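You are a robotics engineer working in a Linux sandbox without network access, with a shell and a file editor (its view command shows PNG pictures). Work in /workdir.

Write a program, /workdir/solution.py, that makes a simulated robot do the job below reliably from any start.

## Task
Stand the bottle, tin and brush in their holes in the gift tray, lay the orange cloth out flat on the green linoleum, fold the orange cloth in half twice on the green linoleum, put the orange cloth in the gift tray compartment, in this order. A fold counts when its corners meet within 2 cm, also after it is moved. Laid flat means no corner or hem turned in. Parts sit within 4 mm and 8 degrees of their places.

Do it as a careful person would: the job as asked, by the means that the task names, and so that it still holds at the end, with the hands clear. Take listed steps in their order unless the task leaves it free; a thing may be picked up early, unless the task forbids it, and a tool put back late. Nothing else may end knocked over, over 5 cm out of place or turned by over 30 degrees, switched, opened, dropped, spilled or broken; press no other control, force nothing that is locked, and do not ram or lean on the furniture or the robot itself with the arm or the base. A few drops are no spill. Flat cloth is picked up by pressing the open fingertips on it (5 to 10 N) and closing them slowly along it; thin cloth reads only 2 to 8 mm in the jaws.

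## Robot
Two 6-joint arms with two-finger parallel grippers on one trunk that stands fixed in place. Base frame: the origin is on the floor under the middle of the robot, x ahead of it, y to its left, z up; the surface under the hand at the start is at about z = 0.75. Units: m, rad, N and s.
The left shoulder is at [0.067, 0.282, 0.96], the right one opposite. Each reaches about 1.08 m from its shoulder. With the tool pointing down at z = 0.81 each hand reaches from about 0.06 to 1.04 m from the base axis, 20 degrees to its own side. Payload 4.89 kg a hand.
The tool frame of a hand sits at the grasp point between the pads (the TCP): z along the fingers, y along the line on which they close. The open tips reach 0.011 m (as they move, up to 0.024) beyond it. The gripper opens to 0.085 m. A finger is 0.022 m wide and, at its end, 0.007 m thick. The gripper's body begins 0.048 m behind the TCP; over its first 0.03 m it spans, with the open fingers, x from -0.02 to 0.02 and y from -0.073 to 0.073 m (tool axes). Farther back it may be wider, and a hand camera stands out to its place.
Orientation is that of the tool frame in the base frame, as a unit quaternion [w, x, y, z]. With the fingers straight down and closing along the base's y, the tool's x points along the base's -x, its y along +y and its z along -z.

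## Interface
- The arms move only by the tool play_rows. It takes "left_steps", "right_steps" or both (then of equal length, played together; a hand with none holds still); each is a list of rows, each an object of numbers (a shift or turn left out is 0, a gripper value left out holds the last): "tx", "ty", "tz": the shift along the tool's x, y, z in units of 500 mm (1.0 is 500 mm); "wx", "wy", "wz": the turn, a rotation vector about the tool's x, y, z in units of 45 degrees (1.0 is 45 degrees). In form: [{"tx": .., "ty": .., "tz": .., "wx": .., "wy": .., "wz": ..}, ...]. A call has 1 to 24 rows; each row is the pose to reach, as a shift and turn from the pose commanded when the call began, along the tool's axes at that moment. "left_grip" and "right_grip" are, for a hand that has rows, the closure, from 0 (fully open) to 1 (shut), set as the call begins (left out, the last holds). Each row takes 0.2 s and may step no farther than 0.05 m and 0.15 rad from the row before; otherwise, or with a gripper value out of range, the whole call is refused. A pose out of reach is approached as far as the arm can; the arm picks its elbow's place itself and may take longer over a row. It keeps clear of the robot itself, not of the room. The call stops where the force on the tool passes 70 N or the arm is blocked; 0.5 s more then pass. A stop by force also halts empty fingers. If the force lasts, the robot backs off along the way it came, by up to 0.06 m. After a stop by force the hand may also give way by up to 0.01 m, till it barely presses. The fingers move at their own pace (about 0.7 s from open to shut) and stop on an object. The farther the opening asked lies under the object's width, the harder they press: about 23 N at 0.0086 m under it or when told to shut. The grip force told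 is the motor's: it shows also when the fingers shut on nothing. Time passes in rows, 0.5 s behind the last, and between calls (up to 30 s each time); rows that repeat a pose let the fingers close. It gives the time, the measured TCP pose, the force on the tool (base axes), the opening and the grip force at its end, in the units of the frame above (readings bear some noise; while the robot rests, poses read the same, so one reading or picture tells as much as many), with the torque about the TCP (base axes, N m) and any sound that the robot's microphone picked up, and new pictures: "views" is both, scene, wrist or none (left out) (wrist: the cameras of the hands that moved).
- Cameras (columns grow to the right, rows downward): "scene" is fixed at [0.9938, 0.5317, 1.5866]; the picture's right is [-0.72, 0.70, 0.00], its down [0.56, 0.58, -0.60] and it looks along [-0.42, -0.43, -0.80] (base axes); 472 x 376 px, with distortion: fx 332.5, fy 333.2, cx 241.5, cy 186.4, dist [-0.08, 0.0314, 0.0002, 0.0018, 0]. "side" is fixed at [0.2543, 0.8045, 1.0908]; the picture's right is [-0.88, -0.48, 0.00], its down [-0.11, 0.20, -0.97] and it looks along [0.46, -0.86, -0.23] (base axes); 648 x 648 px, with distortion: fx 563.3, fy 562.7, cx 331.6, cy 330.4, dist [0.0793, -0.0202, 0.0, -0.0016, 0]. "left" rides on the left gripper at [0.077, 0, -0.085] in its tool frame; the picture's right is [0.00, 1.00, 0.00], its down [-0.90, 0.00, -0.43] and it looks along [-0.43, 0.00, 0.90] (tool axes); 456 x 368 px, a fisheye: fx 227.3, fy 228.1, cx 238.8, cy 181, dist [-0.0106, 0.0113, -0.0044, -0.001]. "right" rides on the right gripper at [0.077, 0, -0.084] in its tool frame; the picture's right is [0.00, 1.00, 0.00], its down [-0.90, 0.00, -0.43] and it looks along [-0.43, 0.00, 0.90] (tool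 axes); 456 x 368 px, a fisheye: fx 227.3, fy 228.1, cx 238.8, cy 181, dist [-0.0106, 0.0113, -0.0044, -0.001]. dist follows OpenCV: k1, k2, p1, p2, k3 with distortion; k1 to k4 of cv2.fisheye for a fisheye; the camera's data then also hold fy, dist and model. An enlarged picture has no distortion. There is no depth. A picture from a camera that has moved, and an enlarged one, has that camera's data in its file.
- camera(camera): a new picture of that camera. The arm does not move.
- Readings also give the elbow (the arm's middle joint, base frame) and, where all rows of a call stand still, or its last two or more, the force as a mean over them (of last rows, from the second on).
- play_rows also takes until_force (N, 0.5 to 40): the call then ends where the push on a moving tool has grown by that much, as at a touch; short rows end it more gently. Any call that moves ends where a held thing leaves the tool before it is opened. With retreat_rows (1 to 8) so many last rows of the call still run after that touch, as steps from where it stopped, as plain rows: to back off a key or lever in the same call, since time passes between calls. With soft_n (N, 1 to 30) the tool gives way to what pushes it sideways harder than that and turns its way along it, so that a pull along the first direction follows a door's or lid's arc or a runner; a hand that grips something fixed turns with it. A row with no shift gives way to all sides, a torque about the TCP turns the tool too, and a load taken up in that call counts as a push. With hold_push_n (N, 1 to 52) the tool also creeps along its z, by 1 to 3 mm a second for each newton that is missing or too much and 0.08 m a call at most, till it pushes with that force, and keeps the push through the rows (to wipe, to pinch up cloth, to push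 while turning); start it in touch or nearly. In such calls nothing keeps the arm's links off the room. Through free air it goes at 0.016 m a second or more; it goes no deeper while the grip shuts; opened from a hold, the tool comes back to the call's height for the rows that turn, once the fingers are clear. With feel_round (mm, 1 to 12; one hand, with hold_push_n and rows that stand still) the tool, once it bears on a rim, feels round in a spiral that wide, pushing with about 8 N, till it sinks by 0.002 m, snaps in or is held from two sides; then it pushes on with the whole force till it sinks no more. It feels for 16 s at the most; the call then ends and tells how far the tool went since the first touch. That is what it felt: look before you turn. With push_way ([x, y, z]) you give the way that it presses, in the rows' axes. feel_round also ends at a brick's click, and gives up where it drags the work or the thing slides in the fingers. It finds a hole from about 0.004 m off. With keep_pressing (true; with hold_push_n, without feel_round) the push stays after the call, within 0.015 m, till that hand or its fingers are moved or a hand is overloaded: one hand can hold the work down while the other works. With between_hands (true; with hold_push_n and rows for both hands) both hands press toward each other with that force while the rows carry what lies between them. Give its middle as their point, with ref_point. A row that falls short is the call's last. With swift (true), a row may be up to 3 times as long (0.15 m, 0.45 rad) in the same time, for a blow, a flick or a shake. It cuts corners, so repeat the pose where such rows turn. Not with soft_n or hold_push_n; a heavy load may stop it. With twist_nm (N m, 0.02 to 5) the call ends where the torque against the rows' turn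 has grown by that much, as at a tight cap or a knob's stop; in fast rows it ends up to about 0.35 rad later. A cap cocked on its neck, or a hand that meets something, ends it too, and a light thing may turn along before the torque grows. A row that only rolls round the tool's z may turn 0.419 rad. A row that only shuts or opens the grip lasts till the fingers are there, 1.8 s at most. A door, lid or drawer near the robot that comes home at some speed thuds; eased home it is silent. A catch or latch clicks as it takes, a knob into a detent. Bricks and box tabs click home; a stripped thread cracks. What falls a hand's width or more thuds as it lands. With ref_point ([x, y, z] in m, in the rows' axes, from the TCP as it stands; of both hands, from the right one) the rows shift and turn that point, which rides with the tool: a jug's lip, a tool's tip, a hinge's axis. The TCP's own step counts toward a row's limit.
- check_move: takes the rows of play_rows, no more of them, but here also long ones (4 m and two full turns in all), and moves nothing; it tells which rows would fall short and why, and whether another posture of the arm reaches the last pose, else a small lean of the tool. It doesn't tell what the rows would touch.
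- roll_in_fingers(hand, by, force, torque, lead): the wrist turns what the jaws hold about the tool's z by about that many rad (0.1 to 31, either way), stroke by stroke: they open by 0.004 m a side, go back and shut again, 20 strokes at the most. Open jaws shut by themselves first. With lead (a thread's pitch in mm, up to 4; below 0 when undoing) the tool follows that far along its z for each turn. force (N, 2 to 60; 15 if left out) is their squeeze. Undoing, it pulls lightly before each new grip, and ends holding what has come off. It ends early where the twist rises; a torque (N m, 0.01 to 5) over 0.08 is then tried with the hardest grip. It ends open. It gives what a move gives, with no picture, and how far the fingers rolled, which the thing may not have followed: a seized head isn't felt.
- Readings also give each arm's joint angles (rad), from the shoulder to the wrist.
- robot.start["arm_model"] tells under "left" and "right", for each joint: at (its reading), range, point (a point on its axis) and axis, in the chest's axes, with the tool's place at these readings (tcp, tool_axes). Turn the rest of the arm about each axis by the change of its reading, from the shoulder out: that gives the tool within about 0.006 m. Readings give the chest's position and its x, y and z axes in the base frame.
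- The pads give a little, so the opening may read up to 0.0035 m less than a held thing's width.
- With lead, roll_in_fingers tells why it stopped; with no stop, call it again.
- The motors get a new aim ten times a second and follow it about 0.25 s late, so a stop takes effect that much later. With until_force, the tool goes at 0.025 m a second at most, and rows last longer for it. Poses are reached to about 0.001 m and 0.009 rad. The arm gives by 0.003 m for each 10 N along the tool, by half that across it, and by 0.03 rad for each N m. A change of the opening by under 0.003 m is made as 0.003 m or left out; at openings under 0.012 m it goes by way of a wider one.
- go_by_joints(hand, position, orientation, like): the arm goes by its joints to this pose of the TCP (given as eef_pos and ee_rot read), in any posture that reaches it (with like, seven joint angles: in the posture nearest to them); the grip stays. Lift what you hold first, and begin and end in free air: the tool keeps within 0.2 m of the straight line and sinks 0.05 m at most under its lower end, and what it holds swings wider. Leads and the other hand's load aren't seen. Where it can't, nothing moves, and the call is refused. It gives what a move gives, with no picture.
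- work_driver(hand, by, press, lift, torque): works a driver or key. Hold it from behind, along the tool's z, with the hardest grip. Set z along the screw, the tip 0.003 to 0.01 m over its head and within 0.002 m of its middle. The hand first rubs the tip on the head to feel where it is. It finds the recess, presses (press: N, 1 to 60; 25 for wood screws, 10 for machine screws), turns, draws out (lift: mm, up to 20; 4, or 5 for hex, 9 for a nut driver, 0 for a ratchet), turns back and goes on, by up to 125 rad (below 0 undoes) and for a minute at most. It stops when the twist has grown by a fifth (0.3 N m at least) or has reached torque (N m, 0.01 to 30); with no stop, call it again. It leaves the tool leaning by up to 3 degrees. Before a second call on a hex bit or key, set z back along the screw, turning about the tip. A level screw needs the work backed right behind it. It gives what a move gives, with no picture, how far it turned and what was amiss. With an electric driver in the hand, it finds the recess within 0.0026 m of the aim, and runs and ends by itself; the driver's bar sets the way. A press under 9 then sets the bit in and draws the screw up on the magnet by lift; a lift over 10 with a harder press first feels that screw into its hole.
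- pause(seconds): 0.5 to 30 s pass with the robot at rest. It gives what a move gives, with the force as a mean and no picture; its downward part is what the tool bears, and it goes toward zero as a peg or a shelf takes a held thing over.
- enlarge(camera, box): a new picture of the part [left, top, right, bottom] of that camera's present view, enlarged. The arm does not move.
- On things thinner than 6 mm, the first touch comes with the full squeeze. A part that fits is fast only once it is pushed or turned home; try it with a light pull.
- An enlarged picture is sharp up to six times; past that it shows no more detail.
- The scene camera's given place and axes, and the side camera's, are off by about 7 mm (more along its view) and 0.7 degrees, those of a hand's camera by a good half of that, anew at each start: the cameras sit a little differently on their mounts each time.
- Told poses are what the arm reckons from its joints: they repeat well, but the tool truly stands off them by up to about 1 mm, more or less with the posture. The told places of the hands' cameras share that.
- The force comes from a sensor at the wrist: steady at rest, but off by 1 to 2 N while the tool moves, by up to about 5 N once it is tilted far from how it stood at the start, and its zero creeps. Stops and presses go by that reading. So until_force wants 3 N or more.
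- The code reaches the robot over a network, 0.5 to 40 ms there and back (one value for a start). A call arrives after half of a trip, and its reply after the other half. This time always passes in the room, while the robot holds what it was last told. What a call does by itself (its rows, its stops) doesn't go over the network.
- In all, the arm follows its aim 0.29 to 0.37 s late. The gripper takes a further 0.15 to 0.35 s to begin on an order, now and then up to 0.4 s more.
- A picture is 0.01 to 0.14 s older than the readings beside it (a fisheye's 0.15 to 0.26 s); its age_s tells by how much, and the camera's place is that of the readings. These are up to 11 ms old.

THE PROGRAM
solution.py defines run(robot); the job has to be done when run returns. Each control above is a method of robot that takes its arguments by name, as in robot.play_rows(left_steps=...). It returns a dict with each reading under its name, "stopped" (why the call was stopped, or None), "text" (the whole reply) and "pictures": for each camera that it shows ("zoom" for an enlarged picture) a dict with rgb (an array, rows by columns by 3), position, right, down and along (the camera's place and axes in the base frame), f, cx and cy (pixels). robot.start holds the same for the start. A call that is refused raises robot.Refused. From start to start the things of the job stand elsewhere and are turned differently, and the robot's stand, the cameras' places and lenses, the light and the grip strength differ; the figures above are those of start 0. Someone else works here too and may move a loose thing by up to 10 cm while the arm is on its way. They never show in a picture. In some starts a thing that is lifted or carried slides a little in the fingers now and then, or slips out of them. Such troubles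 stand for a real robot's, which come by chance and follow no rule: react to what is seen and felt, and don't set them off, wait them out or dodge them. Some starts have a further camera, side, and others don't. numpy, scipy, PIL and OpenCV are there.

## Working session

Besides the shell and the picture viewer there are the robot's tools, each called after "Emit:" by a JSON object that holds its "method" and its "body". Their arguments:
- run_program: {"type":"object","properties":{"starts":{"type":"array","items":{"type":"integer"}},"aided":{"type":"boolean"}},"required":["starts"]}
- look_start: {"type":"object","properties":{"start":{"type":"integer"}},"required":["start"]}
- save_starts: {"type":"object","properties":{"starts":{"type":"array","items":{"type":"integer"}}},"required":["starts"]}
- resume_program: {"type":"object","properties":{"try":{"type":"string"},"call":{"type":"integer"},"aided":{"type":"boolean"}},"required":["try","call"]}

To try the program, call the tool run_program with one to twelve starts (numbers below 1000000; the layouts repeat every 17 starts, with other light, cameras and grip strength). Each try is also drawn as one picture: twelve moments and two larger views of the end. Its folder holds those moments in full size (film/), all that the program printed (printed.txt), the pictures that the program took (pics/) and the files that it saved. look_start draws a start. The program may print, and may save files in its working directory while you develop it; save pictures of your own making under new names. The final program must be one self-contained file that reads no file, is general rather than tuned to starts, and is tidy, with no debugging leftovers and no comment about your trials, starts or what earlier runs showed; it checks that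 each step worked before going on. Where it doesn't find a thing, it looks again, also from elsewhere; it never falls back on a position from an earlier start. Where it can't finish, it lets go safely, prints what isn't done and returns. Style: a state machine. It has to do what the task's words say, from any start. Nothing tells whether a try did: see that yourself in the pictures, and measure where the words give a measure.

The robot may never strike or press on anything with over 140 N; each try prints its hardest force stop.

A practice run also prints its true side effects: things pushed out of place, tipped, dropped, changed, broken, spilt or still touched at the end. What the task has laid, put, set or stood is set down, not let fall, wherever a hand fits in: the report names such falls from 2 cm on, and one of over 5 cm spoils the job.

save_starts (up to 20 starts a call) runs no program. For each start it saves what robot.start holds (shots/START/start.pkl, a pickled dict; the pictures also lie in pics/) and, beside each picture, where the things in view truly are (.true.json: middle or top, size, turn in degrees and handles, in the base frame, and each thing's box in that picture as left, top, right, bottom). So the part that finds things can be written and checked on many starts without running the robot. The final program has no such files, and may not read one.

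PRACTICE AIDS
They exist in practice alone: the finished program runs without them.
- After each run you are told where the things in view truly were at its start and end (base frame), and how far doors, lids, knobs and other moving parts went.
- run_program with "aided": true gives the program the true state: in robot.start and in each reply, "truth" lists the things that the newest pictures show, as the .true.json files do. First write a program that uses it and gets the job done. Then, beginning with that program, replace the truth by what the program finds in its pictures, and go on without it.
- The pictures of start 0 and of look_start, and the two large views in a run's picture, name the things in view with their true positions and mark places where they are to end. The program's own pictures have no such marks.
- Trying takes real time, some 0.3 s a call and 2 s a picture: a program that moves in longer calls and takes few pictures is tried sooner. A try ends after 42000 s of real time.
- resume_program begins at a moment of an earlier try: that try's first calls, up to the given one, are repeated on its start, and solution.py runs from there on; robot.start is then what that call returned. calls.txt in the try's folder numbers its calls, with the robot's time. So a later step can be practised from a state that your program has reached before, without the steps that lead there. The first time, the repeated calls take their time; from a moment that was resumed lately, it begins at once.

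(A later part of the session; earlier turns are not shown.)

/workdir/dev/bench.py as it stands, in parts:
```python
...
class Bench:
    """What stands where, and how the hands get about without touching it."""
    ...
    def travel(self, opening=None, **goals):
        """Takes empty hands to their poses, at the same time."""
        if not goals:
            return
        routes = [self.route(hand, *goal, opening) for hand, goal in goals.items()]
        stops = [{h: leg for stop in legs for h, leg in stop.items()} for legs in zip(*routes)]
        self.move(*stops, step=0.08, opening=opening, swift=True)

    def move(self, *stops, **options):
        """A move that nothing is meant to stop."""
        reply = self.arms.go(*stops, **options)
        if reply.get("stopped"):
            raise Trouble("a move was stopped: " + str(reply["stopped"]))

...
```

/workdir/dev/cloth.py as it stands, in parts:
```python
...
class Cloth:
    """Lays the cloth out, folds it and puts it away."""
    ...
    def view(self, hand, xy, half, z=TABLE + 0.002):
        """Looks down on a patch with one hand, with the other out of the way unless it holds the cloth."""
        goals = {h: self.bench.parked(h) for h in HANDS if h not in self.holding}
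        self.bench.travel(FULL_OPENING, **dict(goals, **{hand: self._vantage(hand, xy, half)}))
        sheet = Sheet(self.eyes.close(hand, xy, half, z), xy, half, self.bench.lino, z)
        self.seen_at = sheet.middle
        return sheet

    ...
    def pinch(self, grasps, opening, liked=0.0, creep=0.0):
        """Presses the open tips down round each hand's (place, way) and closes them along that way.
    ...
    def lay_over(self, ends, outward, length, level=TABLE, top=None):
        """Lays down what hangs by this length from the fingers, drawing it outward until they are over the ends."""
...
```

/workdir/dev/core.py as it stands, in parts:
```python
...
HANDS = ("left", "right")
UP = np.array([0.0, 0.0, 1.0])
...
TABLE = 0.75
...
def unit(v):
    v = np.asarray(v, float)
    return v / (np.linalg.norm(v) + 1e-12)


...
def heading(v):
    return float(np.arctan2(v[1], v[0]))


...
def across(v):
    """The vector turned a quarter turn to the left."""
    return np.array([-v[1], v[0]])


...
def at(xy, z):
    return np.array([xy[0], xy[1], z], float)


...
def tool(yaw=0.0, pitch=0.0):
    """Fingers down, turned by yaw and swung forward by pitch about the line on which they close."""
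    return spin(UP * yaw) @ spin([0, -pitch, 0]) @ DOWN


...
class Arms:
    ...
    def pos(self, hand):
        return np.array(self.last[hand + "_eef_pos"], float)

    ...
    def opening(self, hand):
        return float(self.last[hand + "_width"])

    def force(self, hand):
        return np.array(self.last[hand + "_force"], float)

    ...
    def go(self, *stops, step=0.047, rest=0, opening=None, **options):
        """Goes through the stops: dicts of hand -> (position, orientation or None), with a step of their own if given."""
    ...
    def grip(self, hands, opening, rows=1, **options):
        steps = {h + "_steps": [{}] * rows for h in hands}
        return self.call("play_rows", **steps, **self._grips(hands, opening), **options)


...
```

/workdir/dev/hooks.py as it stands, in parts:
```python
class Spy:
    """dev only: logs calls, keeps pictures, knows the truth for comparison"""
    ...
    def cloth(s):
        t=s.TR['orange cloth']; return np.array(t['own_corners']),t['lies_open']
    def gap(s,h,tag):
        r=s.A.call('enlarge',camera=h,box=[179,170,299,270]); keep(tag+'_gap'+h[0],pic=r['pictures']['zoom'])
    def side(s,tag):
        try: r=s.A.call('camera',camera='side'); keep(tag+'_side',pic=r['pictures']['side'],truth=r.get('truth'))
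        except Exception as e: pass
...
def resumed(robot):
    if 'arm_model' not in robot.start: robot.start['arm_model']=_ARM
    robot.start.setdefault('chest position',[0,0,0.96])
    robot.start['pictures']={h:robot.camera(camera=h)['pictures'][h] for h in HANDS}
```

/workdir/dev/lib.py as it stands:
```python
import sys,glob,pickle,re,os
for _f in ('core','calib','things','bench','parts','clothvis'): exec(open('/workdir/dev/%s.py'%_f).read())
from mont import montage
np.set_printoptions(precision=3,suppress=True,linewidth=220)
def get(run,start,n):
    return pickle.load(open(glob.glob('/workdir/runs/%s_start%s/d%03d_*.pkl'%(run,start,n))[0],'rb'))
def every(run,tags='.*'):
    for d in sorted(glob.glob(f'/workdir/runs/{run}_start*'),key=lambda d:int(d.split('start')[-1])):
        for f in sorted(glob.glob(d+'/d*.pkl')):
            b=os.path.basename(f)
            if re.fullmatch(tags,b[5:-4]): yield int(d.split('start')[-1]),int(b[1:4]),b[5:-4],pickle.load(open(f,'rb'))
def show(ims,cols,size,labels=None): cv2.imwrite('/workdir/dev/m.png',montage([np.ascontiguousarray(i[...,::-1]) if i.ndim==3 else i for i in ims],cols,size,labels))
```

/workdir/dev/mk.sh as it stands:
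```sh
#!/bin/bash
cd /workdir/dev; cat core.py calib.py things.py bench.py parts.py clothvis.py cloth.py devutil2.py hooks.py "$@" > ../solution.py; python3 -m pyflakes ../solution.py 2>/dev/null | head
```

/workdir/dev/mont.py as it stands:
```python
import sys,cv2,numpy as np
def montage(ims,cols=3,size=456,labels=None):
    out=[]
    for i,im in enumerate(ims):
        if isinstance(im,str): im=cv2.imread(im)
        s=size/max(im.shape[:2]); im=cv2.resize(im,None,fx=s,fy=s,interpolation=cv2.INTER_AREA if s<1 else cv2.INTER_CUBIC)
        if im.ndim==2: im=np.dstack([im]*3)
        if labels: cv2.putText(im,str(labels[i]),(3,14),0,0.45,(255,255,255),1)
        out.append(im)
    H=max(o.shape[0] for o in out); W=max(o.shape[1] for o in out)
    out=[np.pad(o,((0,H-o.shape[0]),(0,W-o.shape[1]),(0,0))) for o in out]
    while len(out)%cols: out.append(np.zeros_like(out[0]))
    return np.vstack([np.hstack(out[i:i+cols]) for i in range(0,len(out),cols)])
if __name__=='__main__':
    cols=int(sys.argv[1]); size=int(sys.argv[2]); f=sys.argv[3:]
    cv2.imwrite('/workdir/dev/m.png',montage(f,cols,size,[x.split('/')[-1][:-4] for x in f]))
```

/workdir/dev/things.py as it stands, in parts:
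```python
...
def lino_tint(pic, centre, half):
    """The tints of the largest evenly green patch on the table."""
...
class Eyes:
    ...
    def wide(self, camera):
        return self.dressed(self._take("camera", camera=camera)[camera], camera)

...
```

View /workdir/dev/m.png

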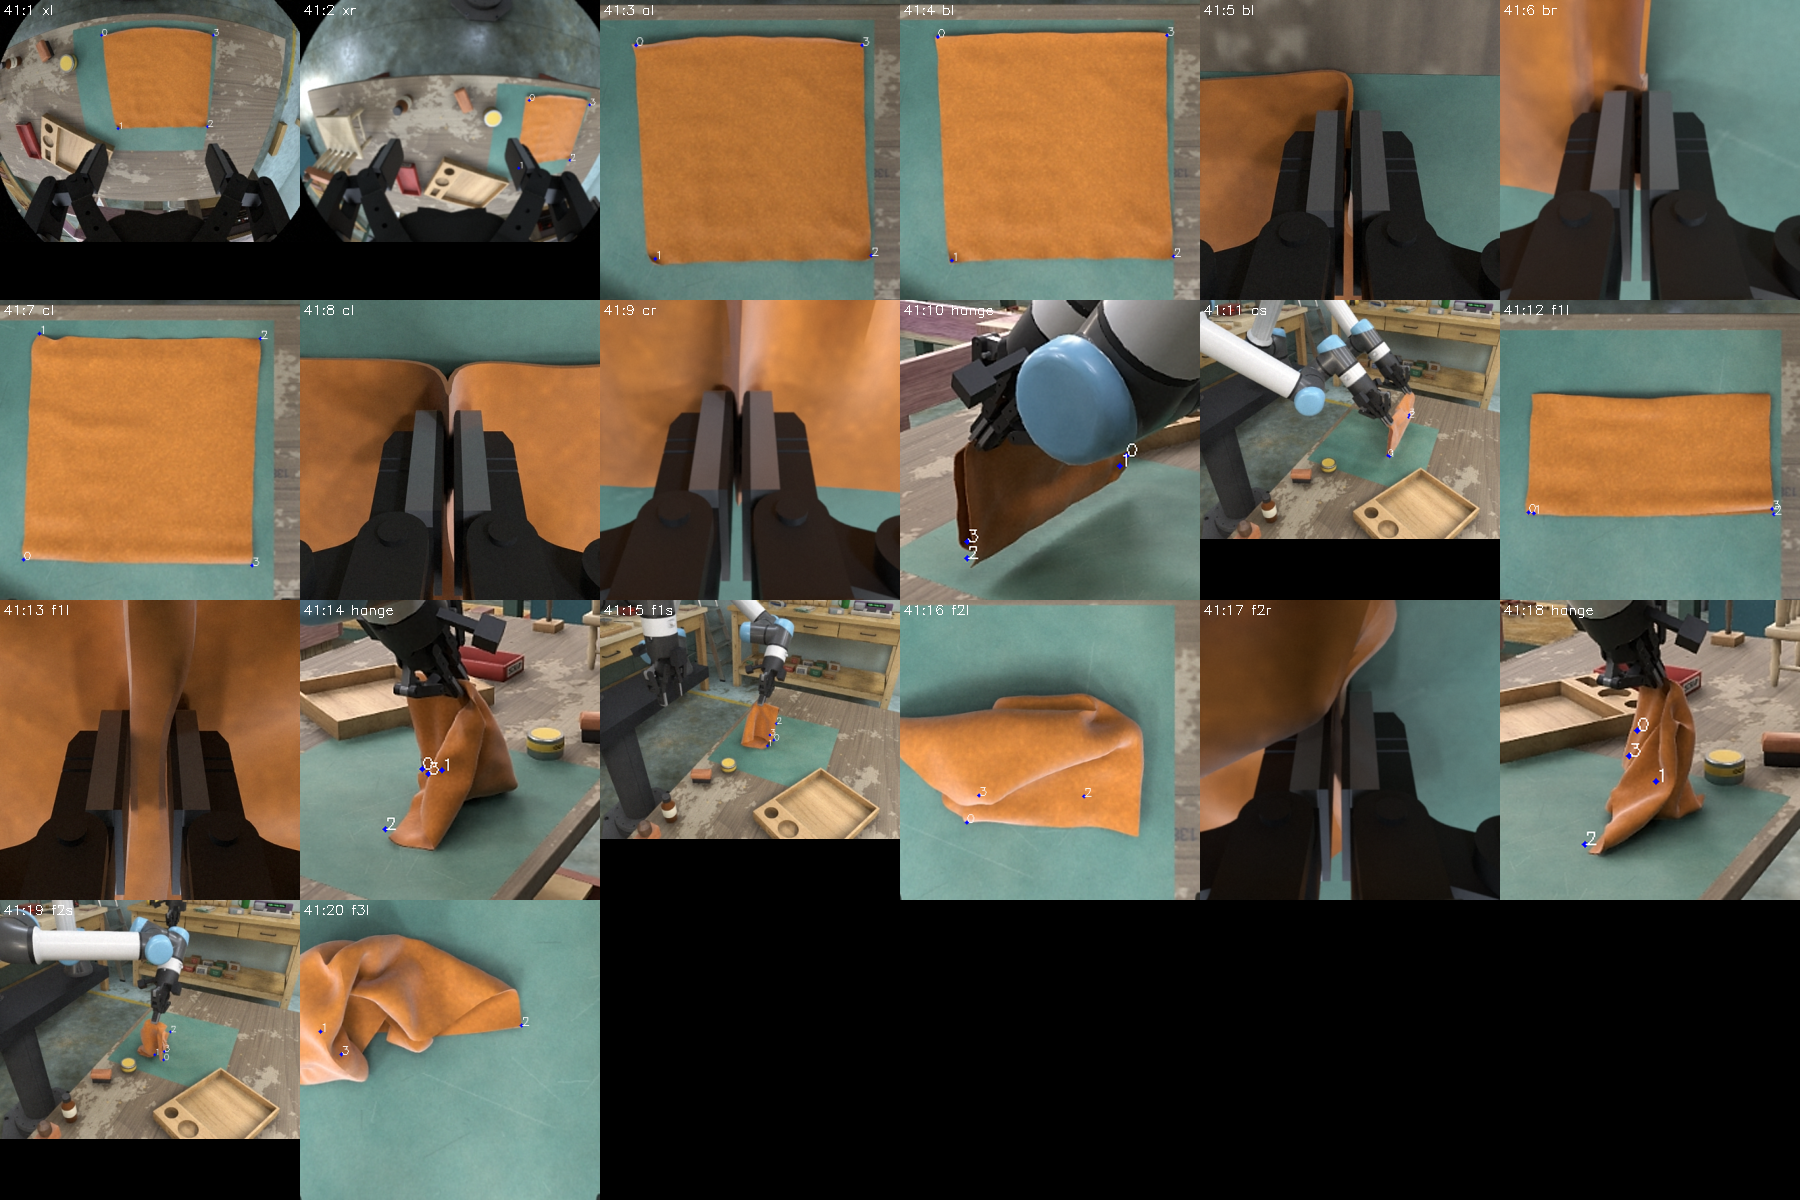

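```bash
cd /workdir; export PYTHONPATH=$PYTHONPATH:/workdir/dev:/workdir; python3 -c "
from lib import *
for n in (12,14,15,16):
    d=get('012',41,n); t=[x for x in d['truth'] if x['name']=='orange cloth'][0]; print(n,t)
a=get('012',41,14)['pic']['rgb']; b=get('012',41,15)['pic']['rgb']
show([a,get('012',41,13)['pic']['rgb']],2,800)
"; cat shots/0/pics/*scene*.true.json 2>/dev/null | head -c 1500; ls shots/0 shots/0/pics
```

```text
12 {'name': 'orange cloth', 'centre': [0.696, 0.16, 0.752], 'corners': [[0.76, 0.299, 0.752], [0.623, 0.296, 0.752], [0.624, 0.024, 0.752], [0.758, 0.02, 0.757]], 'top_z': 0.763, 'own_corners': [[0.758, 0.02, 0.757], [0.759, 0.026, 0.754], [0.76, 0.299, 0.752], [0.754, 0.297, 0.753]], 'lies_open': 0.51}
14 {'name': 'orange cloth', 'centre': [0.669, 0.117, 0.813], 'corners': [[0.639, 0.208, 0.751], [0.622, 0.045, 0.76], [0.711, 0.068, 0.759], [0.689, 0.219, 0.758]], 'top_z': 0.909, 'own_corners': [[0.723, 0.095, 0.769], [0.711, 0.068, 0.759], [0.689, 0.219, 0.758], [0.703, 0.113, 0.775]], 'lies_open': 0.19}
15 {'name': 'orange cloth', 'centre': [0.669, 0.117, 0.813], 'corners': [[0.639, 0.208, 0.751], [0.622, 0.045, 0.76], [0.711, 0.068, 0.759], [0.689, 0.219, 0.758]], 'top_z': 0.909, 'own_corners': [[0.723, 0.095, 0.769], [0.711, 0.068, 0.759], [0.689, 0.219, 0.758], [0.703, 0.113, 0.775]], 'lies_open': 0.18}
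16 {'name': 'orange cloth', 'centre': [0.669, 0.19, 0.764], 'corners': [[0.647, 0.279, 0.759], [0.64, 0.08, 0.761], [0.66, 0.07, 0.754], [0.731, 0.277, 0.763]], 'top_z': 0.8, 'own_corners': [[0.725, 0.141, 0.753], [0.66, 0.07, 0.754], [0.704, 0.235, 0.751], [0.703, 0.151, 0.76]], 'lies_open': 0.24}
{"time_s": 0.0, "things": [{"name": "oak gift tray", "centre": [0.809, -0.081, 0.765], "size": [0.206, 0.272, 0.03], "yaw": -56.0, "tilt": 0, "foot_top_z": [0.75, 0.78], "box": [90, 156, 189, 247]}, {"name": "oil bottle", "centre": [0.768, -0.329, 0.794], "size": [0.035, 0.035, 0.089], "yaw": 12.0, "tilt": 0, "foot_top_z": [0.75, 0.839], "box": [102, 130, 119, 154]}, {"name": "beeswax tin", "centre": [0.582, -0.21, 0.765], "size": [0.05, 0.05, 0.03], "yaw": -164.0, "tilt": 0, "foot_top_z": [0.75, 0.78], "box": [168, 130, 184, 146]}, {"name": "wax brush", "centre": [0.636, -0.4, 0.77], "size": [0.06, 0.028, 0.04], "yaw": -16.0, "tilt": 0, "foot_top_z": [0.75, 0.79], "box": [123, 109, 142, 126]}, {"name": "orange cloth", "centre": [0.762, 0.362, 0.767], "corners": [[0.776, 0.478, 0.751], [0.663, 0.327, 0.769], [0.694, 0.284, 0.758], [0.84, 0.43, 0.761]], "top_z": 0.817, "own_corners": [[0.705, 0.289, 0.751], [0.757, 0.349, 0.751], [0.776, 0.478, 0.751], [0.785, 0.302, 0.76]], "lies_open": 0.21, "box": [234, 252, 290, 339]}, {"name": "green linoleum", "top": [0.74, 0.12, 0.75], "size": [0.38, 0.38], "yaw": -90.0}, {"name": "gift tray compartment", "top": [0.836, -0.062, 0.755], "size": [0.19, 0.19], "yaw": -56.0}, {"name": "walnut finial", "centre": [0.72, -0.48, 0.993], "size": [0.021, 0.021, 0.023], "yaw": -90.0, "tilt": 0, "foot_top_z": [0.981, 1.004], "box": [75, 62, 83, 71]}, {"name": "crest rail", "centre": [0.72, -0.54, 0.968], "size": [0.156, 0.02, 0.026], "yaw": -90.0, shots/0:
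pics
start.pkl

shots/0/pics:
000_left.json
000_left.png
000_left.true.json
000_right.json
000_right.png
000_right.true.json
000_scene.json
000_scene.png
000_scene.true.json
000_side.json
000_side.png
000_side.true.json
```

View /workdir/dev/m.png

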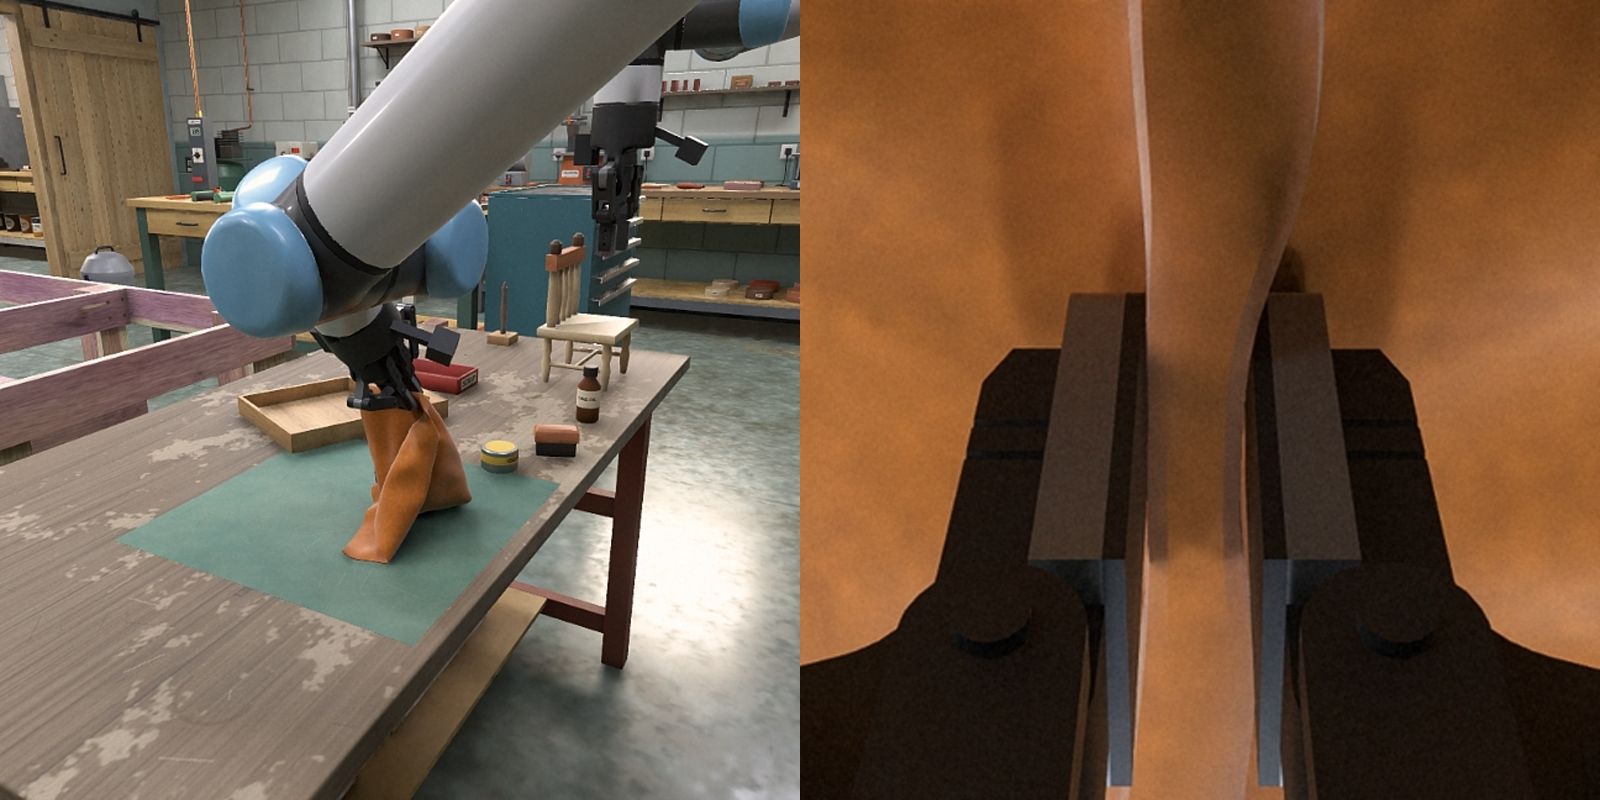

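```bash
cd /workdir; cat > dev/rbase.py <<'EOF'

class Lab:
    def __init__(s,robot,lino):
        resumed(robot); s.B=B=Bench(robot); s.C=Cloth(B); s.A=B.arms; s.S=Spy(robot,B); B.lino=np.array(lino)
        for h in HANDS: B.eyes.tint[h]=lino_tint(B.eyes.wide(h),B.lino,0.19)
        s.C.hang=lambda:s.peek('hang')
    def say(s,tag):
        oc,lo=s.S.cloth()
        print(tag,lo,' '.join('(%d,%d,%d)'%tuple(np.round((p-(0.7,0.15,0.75))*1000)) for p in oc),'top%d'%((s.S.TR['orange cloth']['top_z']-0.75)*1000),'w',[round(s.A.opening(h)*1000,1) for h in HANDS]); return oc
    def peek(s,tag):
        s.S.side(tag); return s.say(tag)
    def look(s,tag,xy,half=0.18,hand='left',z=TABLE+0.002):
        s.S.tag=tag; sh=s.C.view(hand,np.array(xy),half,z); return s.say(tag),sh
def box(sh):
    b=cv2.boxPoints(cv2.minAreaRect(sh.line.astype(np.float32)*1000))/1000
    return b[np.argsort([heading(p-b.mean(0)) for p in b])]
def run(robot):
    import traceback
    try: trial(robot)
    except Exception as e: print(traceback.format_exc()[-700:])
EOF
cat > dev/r4.py <<'EOF'
def trial(robot):
    L=Lab(robot,(0.74,0.12)); A,B,C=L.A,L.B,L.C
    oc=L.peek('0'); p=np.array([0.705,0.16])
    B.travel(0.06,left=(at(p,0.81),tool())); B.move(dict(left=(at(p,TABLE+0.022+0.008),tool())),step=0.02)
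    for F,sg in((4,1),(4,-1),(12,1),(12,-1)):
        A.grip(['left'],None,2,hold_push_n=F)
        A.go(dict(left=(A.pos('left')+(0,sg*0.03,0),None)),step=0.006,hold_push_n=F); f=A.force('left')
        L.peek('drag%d %d F%s'%(F,sg,f))
    B.move(dict(left=(A.pos('left')+UP*0.03,None)))
    oc=L.peek('1'); u=unit(oc[2:,:2].mean(0)-oc[:2,:2].mean(0)); mid=oc[:,:2].mean(0)+across(u)*0.055
    C.pinch(dict(left=(mid,u)),0.085); L.S.gap('left','g'); L.peek('pinched')
    C.lay_over(dict(left=C.place+(-0.04,0.11)),u,0.10)
    L.look('f2',C.place+(-0.04,0.05),0.12)
EOF
dev/mk.sh rbase.py r4.py
```

```text
(no output)
```

Emit:
{"method": "resume_program", "body": {"try": "012_start41", "call": 133, "aided": true}}

```text
start 41: the program ran to its end; ended at 205 s after 20 calls; force stops 0; side effects: none; picture: runs/013_start41/film.png
truly, at the start (base frame, m): oak gift tray middle [0.848, -0.09, 0.765], turned -27.0 degrees; oil bottle middle [0.595, -0.316, 0.794], turned -176.0 degrees; beeswax tin middle [0.641, -0.081, 0.765], turned -88.0 degrees; wax brush middle [0.591, -0.161, 0.77], turned 24.0 degrees; orange cloth middle [0.714, 0.407, 0.765], its own corners [[0.634, 0.353, 0.751], [0.7, 0.383, 0.751], [0.766, 0.515, 0.751], [0.757, 0.328, 0.751]], 29% lying open; green linoleum top [0.74, 0.12, 0.75], turned -90.0 degrees; gift tray compartment top [0.863, -0.061, 0.755], turned -27.0 degrees; walnut finial middle [0.72, -0.48, 0.993], turned -90.0 degrees; chair spindle middle [0.72, -0.51, 0.904], turned -90.0 degrees; crest rail middle [0.72, -0.54, 0.968], turned -90.0 degrees
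truly, at the end (base frame, m): oak gift tray middle [0.945, -0.146, 0.765], turned -27.0 degrees; oil bottle middle [0.595, -0.316, 0.794], turned -176.0 degrees; beeswax tin middle [0.641, -0.081, 0.765], turned -88.0 degrees; wax brush middle [0.591, -0.161, 0.77], turned 24.0 degrees; orange cloth middle [0.697, 0.144, 0.752], its own corners [[0.761, 0.007, 0.753], [0.763, 0.014, 0.752], [0.762, 0.281, 0.753], [0.756, 0.279, 0.754]], 52% lying open; green linoleum top [0.74, 0.12, 0.75], turned -90.0 degrees; gift tray compartment top [0.959, -0.117, 0.755], turned -27.0 degrees; walnut finial middle [0.72, -0.48, 0.993], turned -90.0 degrees; chair spindle middle [0.72, -0.51, 0.904], turned -90.0 degrees; crest rail middle [0.72, -0.54, 0.968], turned -90.0 degrees; chair spindle middle [0.72, -0.54, 0.904], turned -90.0 degrees; doll chair middle [0.67, -0.54, 0.871], turned -90.0 degrees
0 0.51 (58,-130,7) (59,-124,4) (60,149,2) (54,147,3) top13 w [85.1, 85.1]
drag4 1 F[ 0.4 -1.2  4.3] 0.51 (61,-120,7) (62,-113,4) (61,159,2) (55,157,3) top12 w [60.5, 85.1]
drag4 -1 F[0.2 1.5 3.9] 0.51 (60,-146,3) (62,-139,2) (61,131,3) (55,128,4) top13 w [60.5, 85.1]
drag12 1 F[-0.1 -1.3 12.4] 0.52 (61,-121,5) (63,-114,3) (61,156,3) (55,154,3) top13 w [61.3, 85.1]
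drag12 -1 F[ 0.   3.6 11.7] 0.51 (61,-142,3) (63,-135,2) (61,132,4) (56,130,4) top13 w [61.3, 85.1]
Traceback (most recent call last):
  File "solution.py", line 1387, in run
    try: trial(robot)
         ~~~~~^^^^^^^
  File "solution.py", line 1397, in trial
    B.move(dict(left=(A.pos('left')+UP*0.03,None)))
    ~~~~~~^^^^^^^^^^^^^^^^^^^^^^^^^^^^^^^^^^^^^^^^^
  File "solution.py", line 651, in move
    raise Trouble("a move was stopped: " + str(reply["stopped"]))
<run_path>.Trouble: a move was stopped: stopped in row 1 (left hand): the held thing left the tool; the commanded pose is now the measured one
```

```bash
cd /workdir; cat > dev/r4.py <<'EOF'
def trial(robot):
    L=Lab(robot,(0.74,0.12)); A,B,C=L.A,L.B,L.C
    oc=L.peek('1'); u=unit(oc[2:,:2].mean(0)-oc[:2,:2].mean(0)); mid=oc[:,:2].mean(0)+across(u)*0.058
    C.pinch(dict(left=(mid,u)),0.085); L.S.gap('left','g'); L.peek('pinched')
    C.lay_over(dict(left=C.place+(-0.01,0.09)),u,0.10)
    L.look('f2',C.place+(-0.01,0.03),0.12)
EOF
dev/mk.sh rbase.py r4.py
```

```text
(no output)
```

Emit:
{"method": "resume_program", "body": {"try": "012_start41", "call": 133, "aided": true}}

```text
start 41: the program ran to its end; ended at 219 s after 23 calls; force stops 0; side effects: none; picture: runs/014_start41/film.png
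truly, at the start (base frame, m): oak gift tray middle [0.848, -0.09, 0.765], turned -27.0 degrees; oil bottle middle [0.595, -0.316, 0.794], turned -176.0 degrees; beeswax tin middle [0.641, -0.081, 0.765], turned -88.0 degrees; wax brush middle [0.591, -0.161, 0.77], turned 24.0 degrees; orange cloth middle [0.714, 0.407, 0.765], its own corners [[0.634, 0.353, 0.751], [0.7, 0.383, 0.751], [0.766, 0.515, 0.751], [0.757, 0.328, 0.751]], 29% lying open; green linoleum top [0.74, 0.12, 0.75], turned -90.0 degrees; gift tray compartment top [0.863, -0.061, 0.755], turned -27.0 degrees; walnut finial middle [0.72, -0.48, 0.993], turned -90.0 degrees; chair spindle middle [0.72, -0.51, 0.904], turned -90.0 degrees; crest rail middle [0.72, -0.54, 0.968], turned -90.0 degrees
truly, at the end (base frame, m): oak gift tray middle [0.945, -0.146, 0.765], turned -27.0 degrees; oil bottle middle [0.595, -0.316, 0.794], turned -176.0 degrees; beeswax tin middle [0.641, -0.081, 0.765], turned -88.0 degrees; wax brush middle [0.591, -0.161, 0.77], turned 24.0 degrees; orange cloth middle [0.695, 0.216, 0.758], its own corners [[0.755, 0.152, 0.764], [0.752, 0.152, 0.763], [0.765, 0.149, 0.751], [0.738, 0.173, 0.757]], 26% lying open; green linoleum top [0.74, 0.12, 0.75], turned -90.0 degrees; gift tray compartment top [0.959, -0.117, 0.755], turned -27.0 degrees; walnut finial middle [0.72, -0.48, 0.993], turned -90.0 degrees; chair spindle middle [0.72, -0.51, 0.904], turned -90.0 degrees; crest rail middle [0.72, -0.54, 0.968], turned -90.0 degrees; chair spindle middle [0.72, -0.54, 0.904], turned -90.0 degrees; doll chair middle [0.67, -0.54, 0.871], turned -90.0 degrees
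1 0.51 (58,-130,7) (59,-124,4) (60,149,2) (54,147,3) top13 w [85.1, 85.1]
pinched 0.37 (61,-86,6) (62,-82,4) (61,116,5) (56,109,5) top44 w [3.1, 85.1]
hang 0.12 (45,-56,31) (43,-57,29) (47,-36,11) (35,-33,20) top152 w [3.1, 85.1]
f2 0.26 (55,2,14) (52,2,13) (65,-1,1) (38,23,7) top24 w [85.1, 85.1]
```

```bash
cd /workdir; export PYTHONPATH=$PYTHONPATH:/workdir/dev:/workdir; R=$(ls runs | tail -1 | cut -c1-3); python3 dev/v.py $R '(g|pinched|hang|f2)_.*' 420 4
```

```text
4
```

View /workdir/dev/m.png

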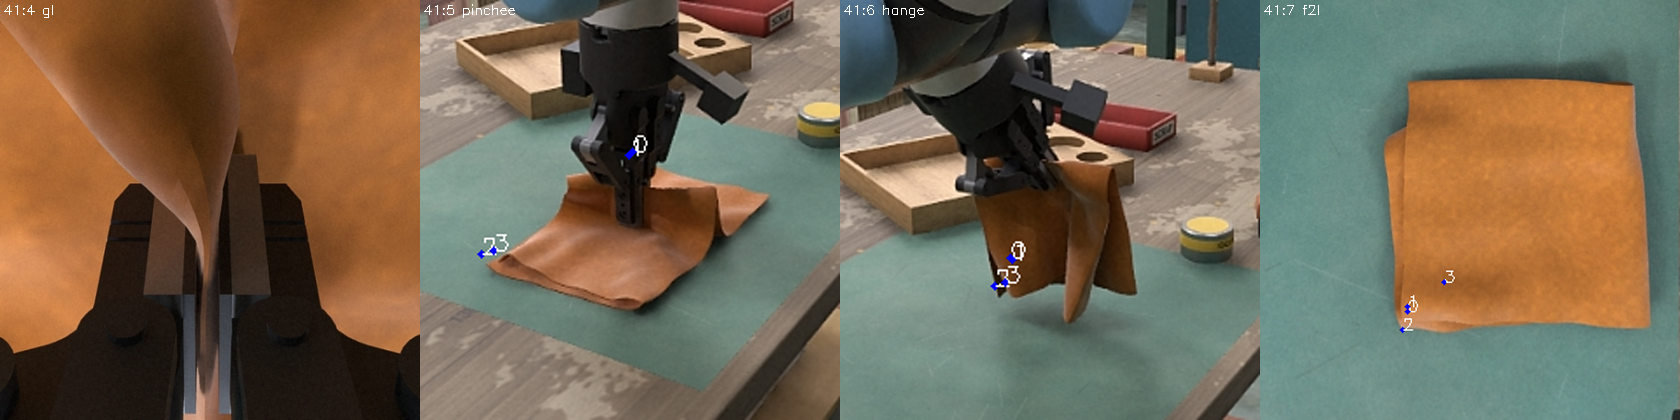

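```bash
cd /workdir; export PYTHONPATH=$PYTHONPATH:/workdir/dev:/workdir; for s in 34 35 36 37 38 39 40 41 42 43 44 45; do echo $s $(cat runs/010_start$s/printed.txt | cut -c1-330); echo "   len" $(grep ^length runs/010_start$s/log.txt | awk '{printf "%.3f ",$2}'); done; python3 dev/v.py 010 '(look|trail|spread)_close.' 230 8 34,35,36,38 0-40
```

```text
34 nip22 lean0.75| open0.21 out [2.5] [3.2] [2.5] !no corner of the cloth is to be had open0.30 again [2.1,2.5] open0.97 again [0.0,1.5] !the cloth is not in the fingers open0.96 again [2.1,2.5] open0.97 roughly [1.5,2.1] F1(9,-8,11)(13,-14,5) aside68 d34 [7.6] F2(11,-15,4)(7,-1,10)(1,-29,23) edge35 [3.2] Refused('row 1 steps farth
   len 0.269 0.249 0.244
35 nip22 lean0.75| open0.22 out [1.7] [2.7] [2.7] !no second corner of the cloth shows open0.49 out [1.7] [2.0] [3.1] !no second corner of the cloth shows open0.46 again [1.7,2.0] open0.94 again [0.0,2.4] !the cloth is not in the fingers open0.94 roughly [2.0,1.7] F1(0,-5,8)(0,-12,18) aside68 d34 [2.7] F2(-9,-12,5)(8,-17,24)(-1,-37
   len 0.358 0.340 0.353 0.346 0.353 0.346
36 nip22 lean0.75| open0.25 out [2.0] [1.6] [2.0] [2.0] open0.94 again [0.0,1.6] !the cloth is not in the fingers open0.93 again [0.0,2.0] !the cloth is not in the fingers open0.91 again [0.8,2.3] open0.96 roughly [2.0,2.3] F1(14,-1,17)(1,4,9) aside68 d34 [2.7] F2(-7,3,5)(13,12,10)(22,-14,29) edge35 [3.1] Refused('row 1 steps farth
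   len 0.254 0.340 0.349
37 nip30 lean0.40| open0.22 out [0.8] !a move was stopped: stopped in row 12 (l open0.27 out [0.0] !the cloth is not in the fingers open0.28 out [2.5] [2.7] [1.5] !the cloth is not in the fingers open0.26 out [1.3] !a move was stopped: stopped in row 16 (l open0.24 out [2.5] [2.7] [3.2] !no corner of the cloth is to be had open0.36
   len 0.348 0.370 0.239 0.257 0.245 0.237 0.241 0.251
38 nip26 lean0.40| open0.21 out [2.4] [2.4] [1.9] open0.98 again [2.4,1.9] open0.96 again [2.4,1.6] open0.99 again [2.4,1.6] open0.98 roughly [1.9,4.3] F1(25,-1,-2)(2,-7,1) aside68 d34 [1.9] F2(1,-7,1)(24,-9,2)(-58,-156,-17) mid [0.0] Trouble('the cloth is not in the fingers')
   len 0.352 0.360
39 nip26 lean0.75| open0.28 out [2.0] [2.9] [2.9] !no corner of the cloth is to be had open0.51 again [2.3,3.2] open0.62 again [2.9,2.9] open0.61 again [2.0,2.3] open0.82 again [2.0,2.3] open0.98 roughly [2.9,2.3] F1(10,1,5)(29,-4,18) aside45 d34 [2.3] F2(16,-4,16)(18,-10,8)(8,-33,27) corner [3.6] END(30,35,8)(102,-114,51)(118,-106
   len 0.284 0.266 0.290
40 nip22 lean0.40| open0.22 out [1.4] [85.0] !there is no room to pinch the cloth open0.38 out [3.2] [2.2] [2.5] !no corner of the cloth is to be had open0.30 out [1.4] [2.2] [2.2] !no corner of the cloth is to be had open0.27 out [1.4] [1.4] [2.9] !no corner of the cloth is to be had open0.33 out [2.2] [2.9] [2.9] !no corner of th
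   len 0.331 0.263 0.269 0.267 0.326 0.278 0.211 0.263 0.279 0.235 0.310 0.261 0.292 0.202 0.308 0.298
41 nip26 lean0.75| open0.29 out [1.7] [3.1] [2.8] open0.91 again [2.5,2.5] open0.97 again [2.5,2.8] open0.95 again [2.5,2.5] open0.94 roughly [1.7,2.5] F1(23,1,-12)(8,-1,-8) aside45 d26 [2.0] F2(9,-1,-7)(17,-3,5)(-62,-199,-25) edge35 [0.0] Trouble('the cloth is not in the fingers')
   len 0.350 0.365
42 nip26 lean0.75| open0.19 out [1.8] [2.8] [2.1] !no corner of the cloth is to be had open0.32 out [2.8] [1.8] [2.4] !no corner of the cloth is to be had open0.33 out [3.2] [2.4] [2.1] !no corner of the cloth is to be had open0.36 again [2.4,2.8] open0.90 again [2.4,2.1] open0.95 roughly [1.8,1.8] F1(18,5,3)(0,3,6) aside45 d26 [2.
   len 0.290 0.299 0.269 0.256 0.224 0.285 0.240 0.211 0.307
43 nip26 lean0.75| open0.27 out [2.1] [1.5] [2.9] !no second corner of the cloth shows open0.51 out [2.5] [2.5] [2.5] open0.97 again [2.5,2.5] open0.97 again [3.6,2.1] open0.98 roughly [0.0,0.0] Trouble('the cloth is not in the fingers')
   len 0.335 0.314 0.362 0.344 0.358
44 nip22 lean0.40| open0.28 out [0.9] [0.4] !the cloth is not in the fingers open0.28 out [0.0] !the cloth is not in the fingers open0.29 out [2.4] [2.0] [2.0] !no corner of the cloth is to be had open0.53 out [2.9] [3.5] [2.4] !no corner of the cloth is to be had open0.40 again [2.4,0.0] !the cloth is not in the fingers open0.40 a
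   len 0.169 0.269 0.267 0.285 0.302 0.276 0.258
45 nip22 lean0.40| open0.21 out [1.9] [0.0] !the cloth is not in the fingers open0.29 again [1.9,2.6] open0.60 out [1.9] [3.2] [1.6] open0.97 again [1.6,1.6] open0.98 roughly [0.0,1.3] Trouble('a move was stopped: stopped in row 1 (left hand): the held thing left the tool; the command
   len 0.285 0.354 0.367
43
```

View /workdir/dev/m.png

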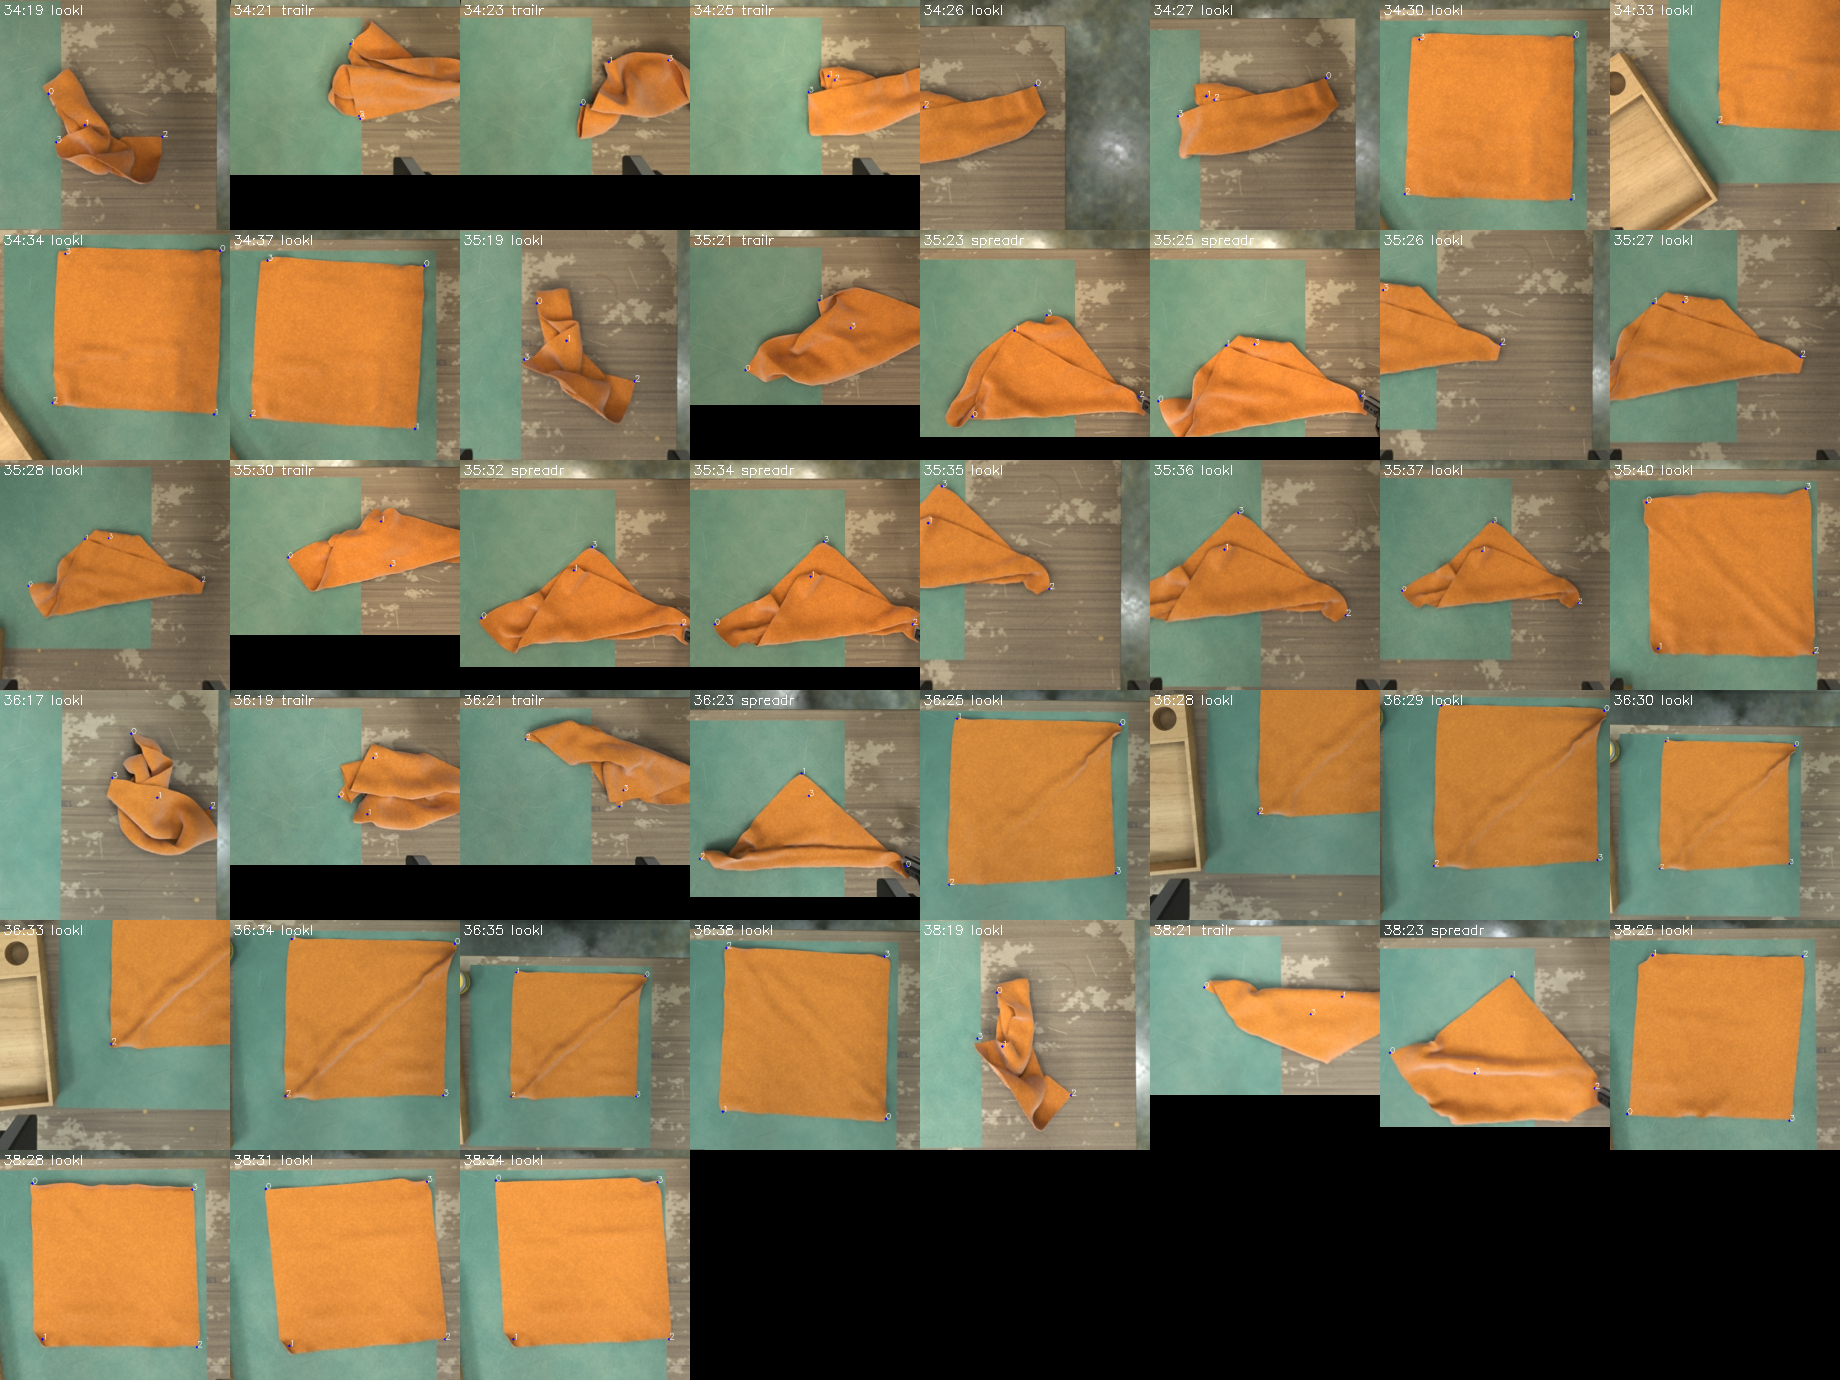

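```bash
cd /workdir; export PYTHONPATH=$PYTHONPATH:/workdir/dev:/workdir; for s in 34 35 36 37 38 39 40 41 42 43 44 45; do echo $s; grep -m1 -A5 '^truth' runs/010_start$s/log.txt | grep corner | cut -c1-90; done; python3 dev/v.py 010 '(look|trail|spread)_close.' 230 8 37,39,40,42,44,45 0-33
```

```text
34
   corner [0.694 0.28 ] flaw 0.5 a91 b1.3 s0.03 r52 err 13.7
   corner [0.776 0.477] flaw 1.0 a87 b1.4 s0.07 r64 err 0.8
   corner [0.661 0.324] flaw 2.2 a84 b3.8 s0.05 r56 err 55.9
   corner [0.789 0.299] flaw 3.5 a106 b1.4 s0.09 r24 err 4.9
   corner [0.849 0.457] flaw 3.9 a101 b4.0 s0.07 r32 err 76.2
35
   corner [0.799 0.4  ] flaw 0.6 a89 b2.0 s0.04 r60 err 0.6
   corner [0.653 0.235] flaw 0.7 a91 b1.5 s0.05 r52 err 17.5
   corner [0.644 0.287] flaw 1.6 a89 b3.2 s0.06 r52 err 56.5
   corner [0.772 0.215] flaw 2.4 a66 b0.7 s0.07 r52 err 8.8
   corner [0.867 0.371] flaw 4.4 a85 b4.7 s0.09 r28 err 72.9
36
   corner [0.836 0.517] flaw 1.6 a89 b1.9 s0.07 r36 err 45.7
   corner [0.744 0.342] flaw 2.2 a101 b1.0 s0.02 r28 err 2.6
   corner [0.718 0.366] flaw 3.9 a94 b2.5 s0.16 r24 err 33.0
   corner [0.768 0.335] flaw 4.0 a122 b0.9 s0.05 r28 err 27.5
   corner [0.716 0.444] flaw 4.3 a114 b1.2 s0.18 r44 err 64.4
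37
   corner [0.789 0.476] flaw 0.8 a85 b2.3 s0.03 r64 err 1.3
   corner [0.668 0.353] flaw 1.5 a88 b2.7 s0.07 r56 err 53.3
   corner [0.683 0.299] flaw 1.9 a82 b2.1 s0.07 r44 err 3.0
   corner [0.794 0.305] flaw 3.3 a107 b1.4 s0.11 r36 err 3.3
38
   corner [0.841 0.362] flaw 0.4 a87 b2.0 s0.02 r68 err 1.3
   corner [0.661 0.238] flaw 1.3 a99 b1.4 s0.05 r52 err 11.4
   corner [0.65  0.287] flaw 3.1 a77 b4.2 s0.06 r52 err 53.6
   corner [0.902 0.309] flaw 4.2 a76 b4.0 s0.16 r80 err 79.4
   corner [0.759 0.198] flaw 4.4 a62 b3.3 s0.09 r40 err 13.3
39
   corner [0.84  0.497] flaw 0.9 a85 b2.2 s0.02 r48 err 2.3
   corner [0.839 0.313] flaw 1.1 a97 b2.5 s0.02 r60 err 3.2
   corner [0.7   0.329] flaw 1.3 a93 b1.0 s0.06 r44 err 17.1
   corner [0.689 0.373] flaw 4.0 a115 b2.4 s0.08 r32 err 50.8
   corner [0.92  0.457] flaw 17.5 a141 b0.5 s1.01 r24 err 88.0
40
   corner [0.815 0.447] flaw 0.3 a89 b1.4 s0.02 r56 err 0.8
   corner [0.632 0.319] flaw 1.7 a94 b1.4 s0.06 r36 err 16.8
   corner [0.616 0.371] flaw 2.6 a79 b3.9 s0.05 r56 err 63.1
   corner [0.731 0.286] flaw 3.9 a73 b3.2 s0.07 r28 err 5.8
   corner [0.867 0.395] flaw 6.3 a71 b5.2 s0.14 r28 err 73.4
41
   corner [0.765 0.514] flaw 0.4 a88 b1.3 s0.02 r80 err 1.0
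   corner [0.759 0.327] flaw 0.8 a98 b1.9 s0.01 r60 err 2.1
   corner [0.6   0.401] flaw 0.8 a89 b2.0 s0.06 r56 err 58.7
   corner [0.617 0.349] flaw 3.4 a90 b3.0 s0.09 r20 err 17.7
   corner [0.852 0.47 ] flaw 3.5 a91 b2.7 s0.21 r44 err 97.3
42
   corner [0.763 0.417] flaw 1.0 a89 b1.8 s0.08 r60 err 1.9
   corner [0.699 0.271] flaw 2.1 a105 b2.0 s0.08 r52 err 49.3
   corner [0.712 0.217] flaw 2.7 a80 b3.4 s0.09 r52 err 8.4
   corner [0.801 0.256] flaw 3.6 a98 b1.8 s0.12 r20 err 18.5
   corner [0.818 0.266] flaw 5.1 a119 b2.4 s0.11 r24 err 35.4
43
   corner [0.851 0.396] flaw 0.4 a90 b1.7 s0.03 r68 err 2.9
   corner [0.825 0.225] flaw 2.2 a105 b1.4 s0.03 r36 err 2.2
   corner [0.693 0.272] flaw 2.4 a81 b3.2 s0.08 r52 err 59.1
   corner [0.729 0.228] flaw 3.5 a83 b3.7 s0.05 r24 err 12.2
44
   corner [0.764 0.473] flaw 0.4 a91 b1.1 s0.02 r60 err 3.6
   corner [0.756 0.299] flaw 1.1 a102 b1.5 s0.02 r52 err 1.4
   corner [0.603 0.352] flaw 2.0 a86 b3.7 s0.04 r48 err 62.1
   corner [0.632 0.307] flaw 4.2 a106 b1.5 s0.13 r20 err 18.5
   corner [0.686 0.323] flaw 4.8 a124 b0.8 s0.07 r20 err 35.2
45
   corner [0.574 0.274] flaw 1.4 a81 b3.0 s0.01 r56 err 58.6
   corner [0.691 0.424] flaw 1.9 a88 b1.2 s0.07 r32 err 2.1
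   corner [0.611 0.234] flaw 2.0 a91 b0.3 s0.06 r28 err 5.6
   corner [0.7   0.244] flaw 2.6 a96 b1.9 s0.07 r24 err 1.7
   corner [0.758 0.366] flaw 4.1 a73 b0.2 s0.08 r12 err 90.5
55
```

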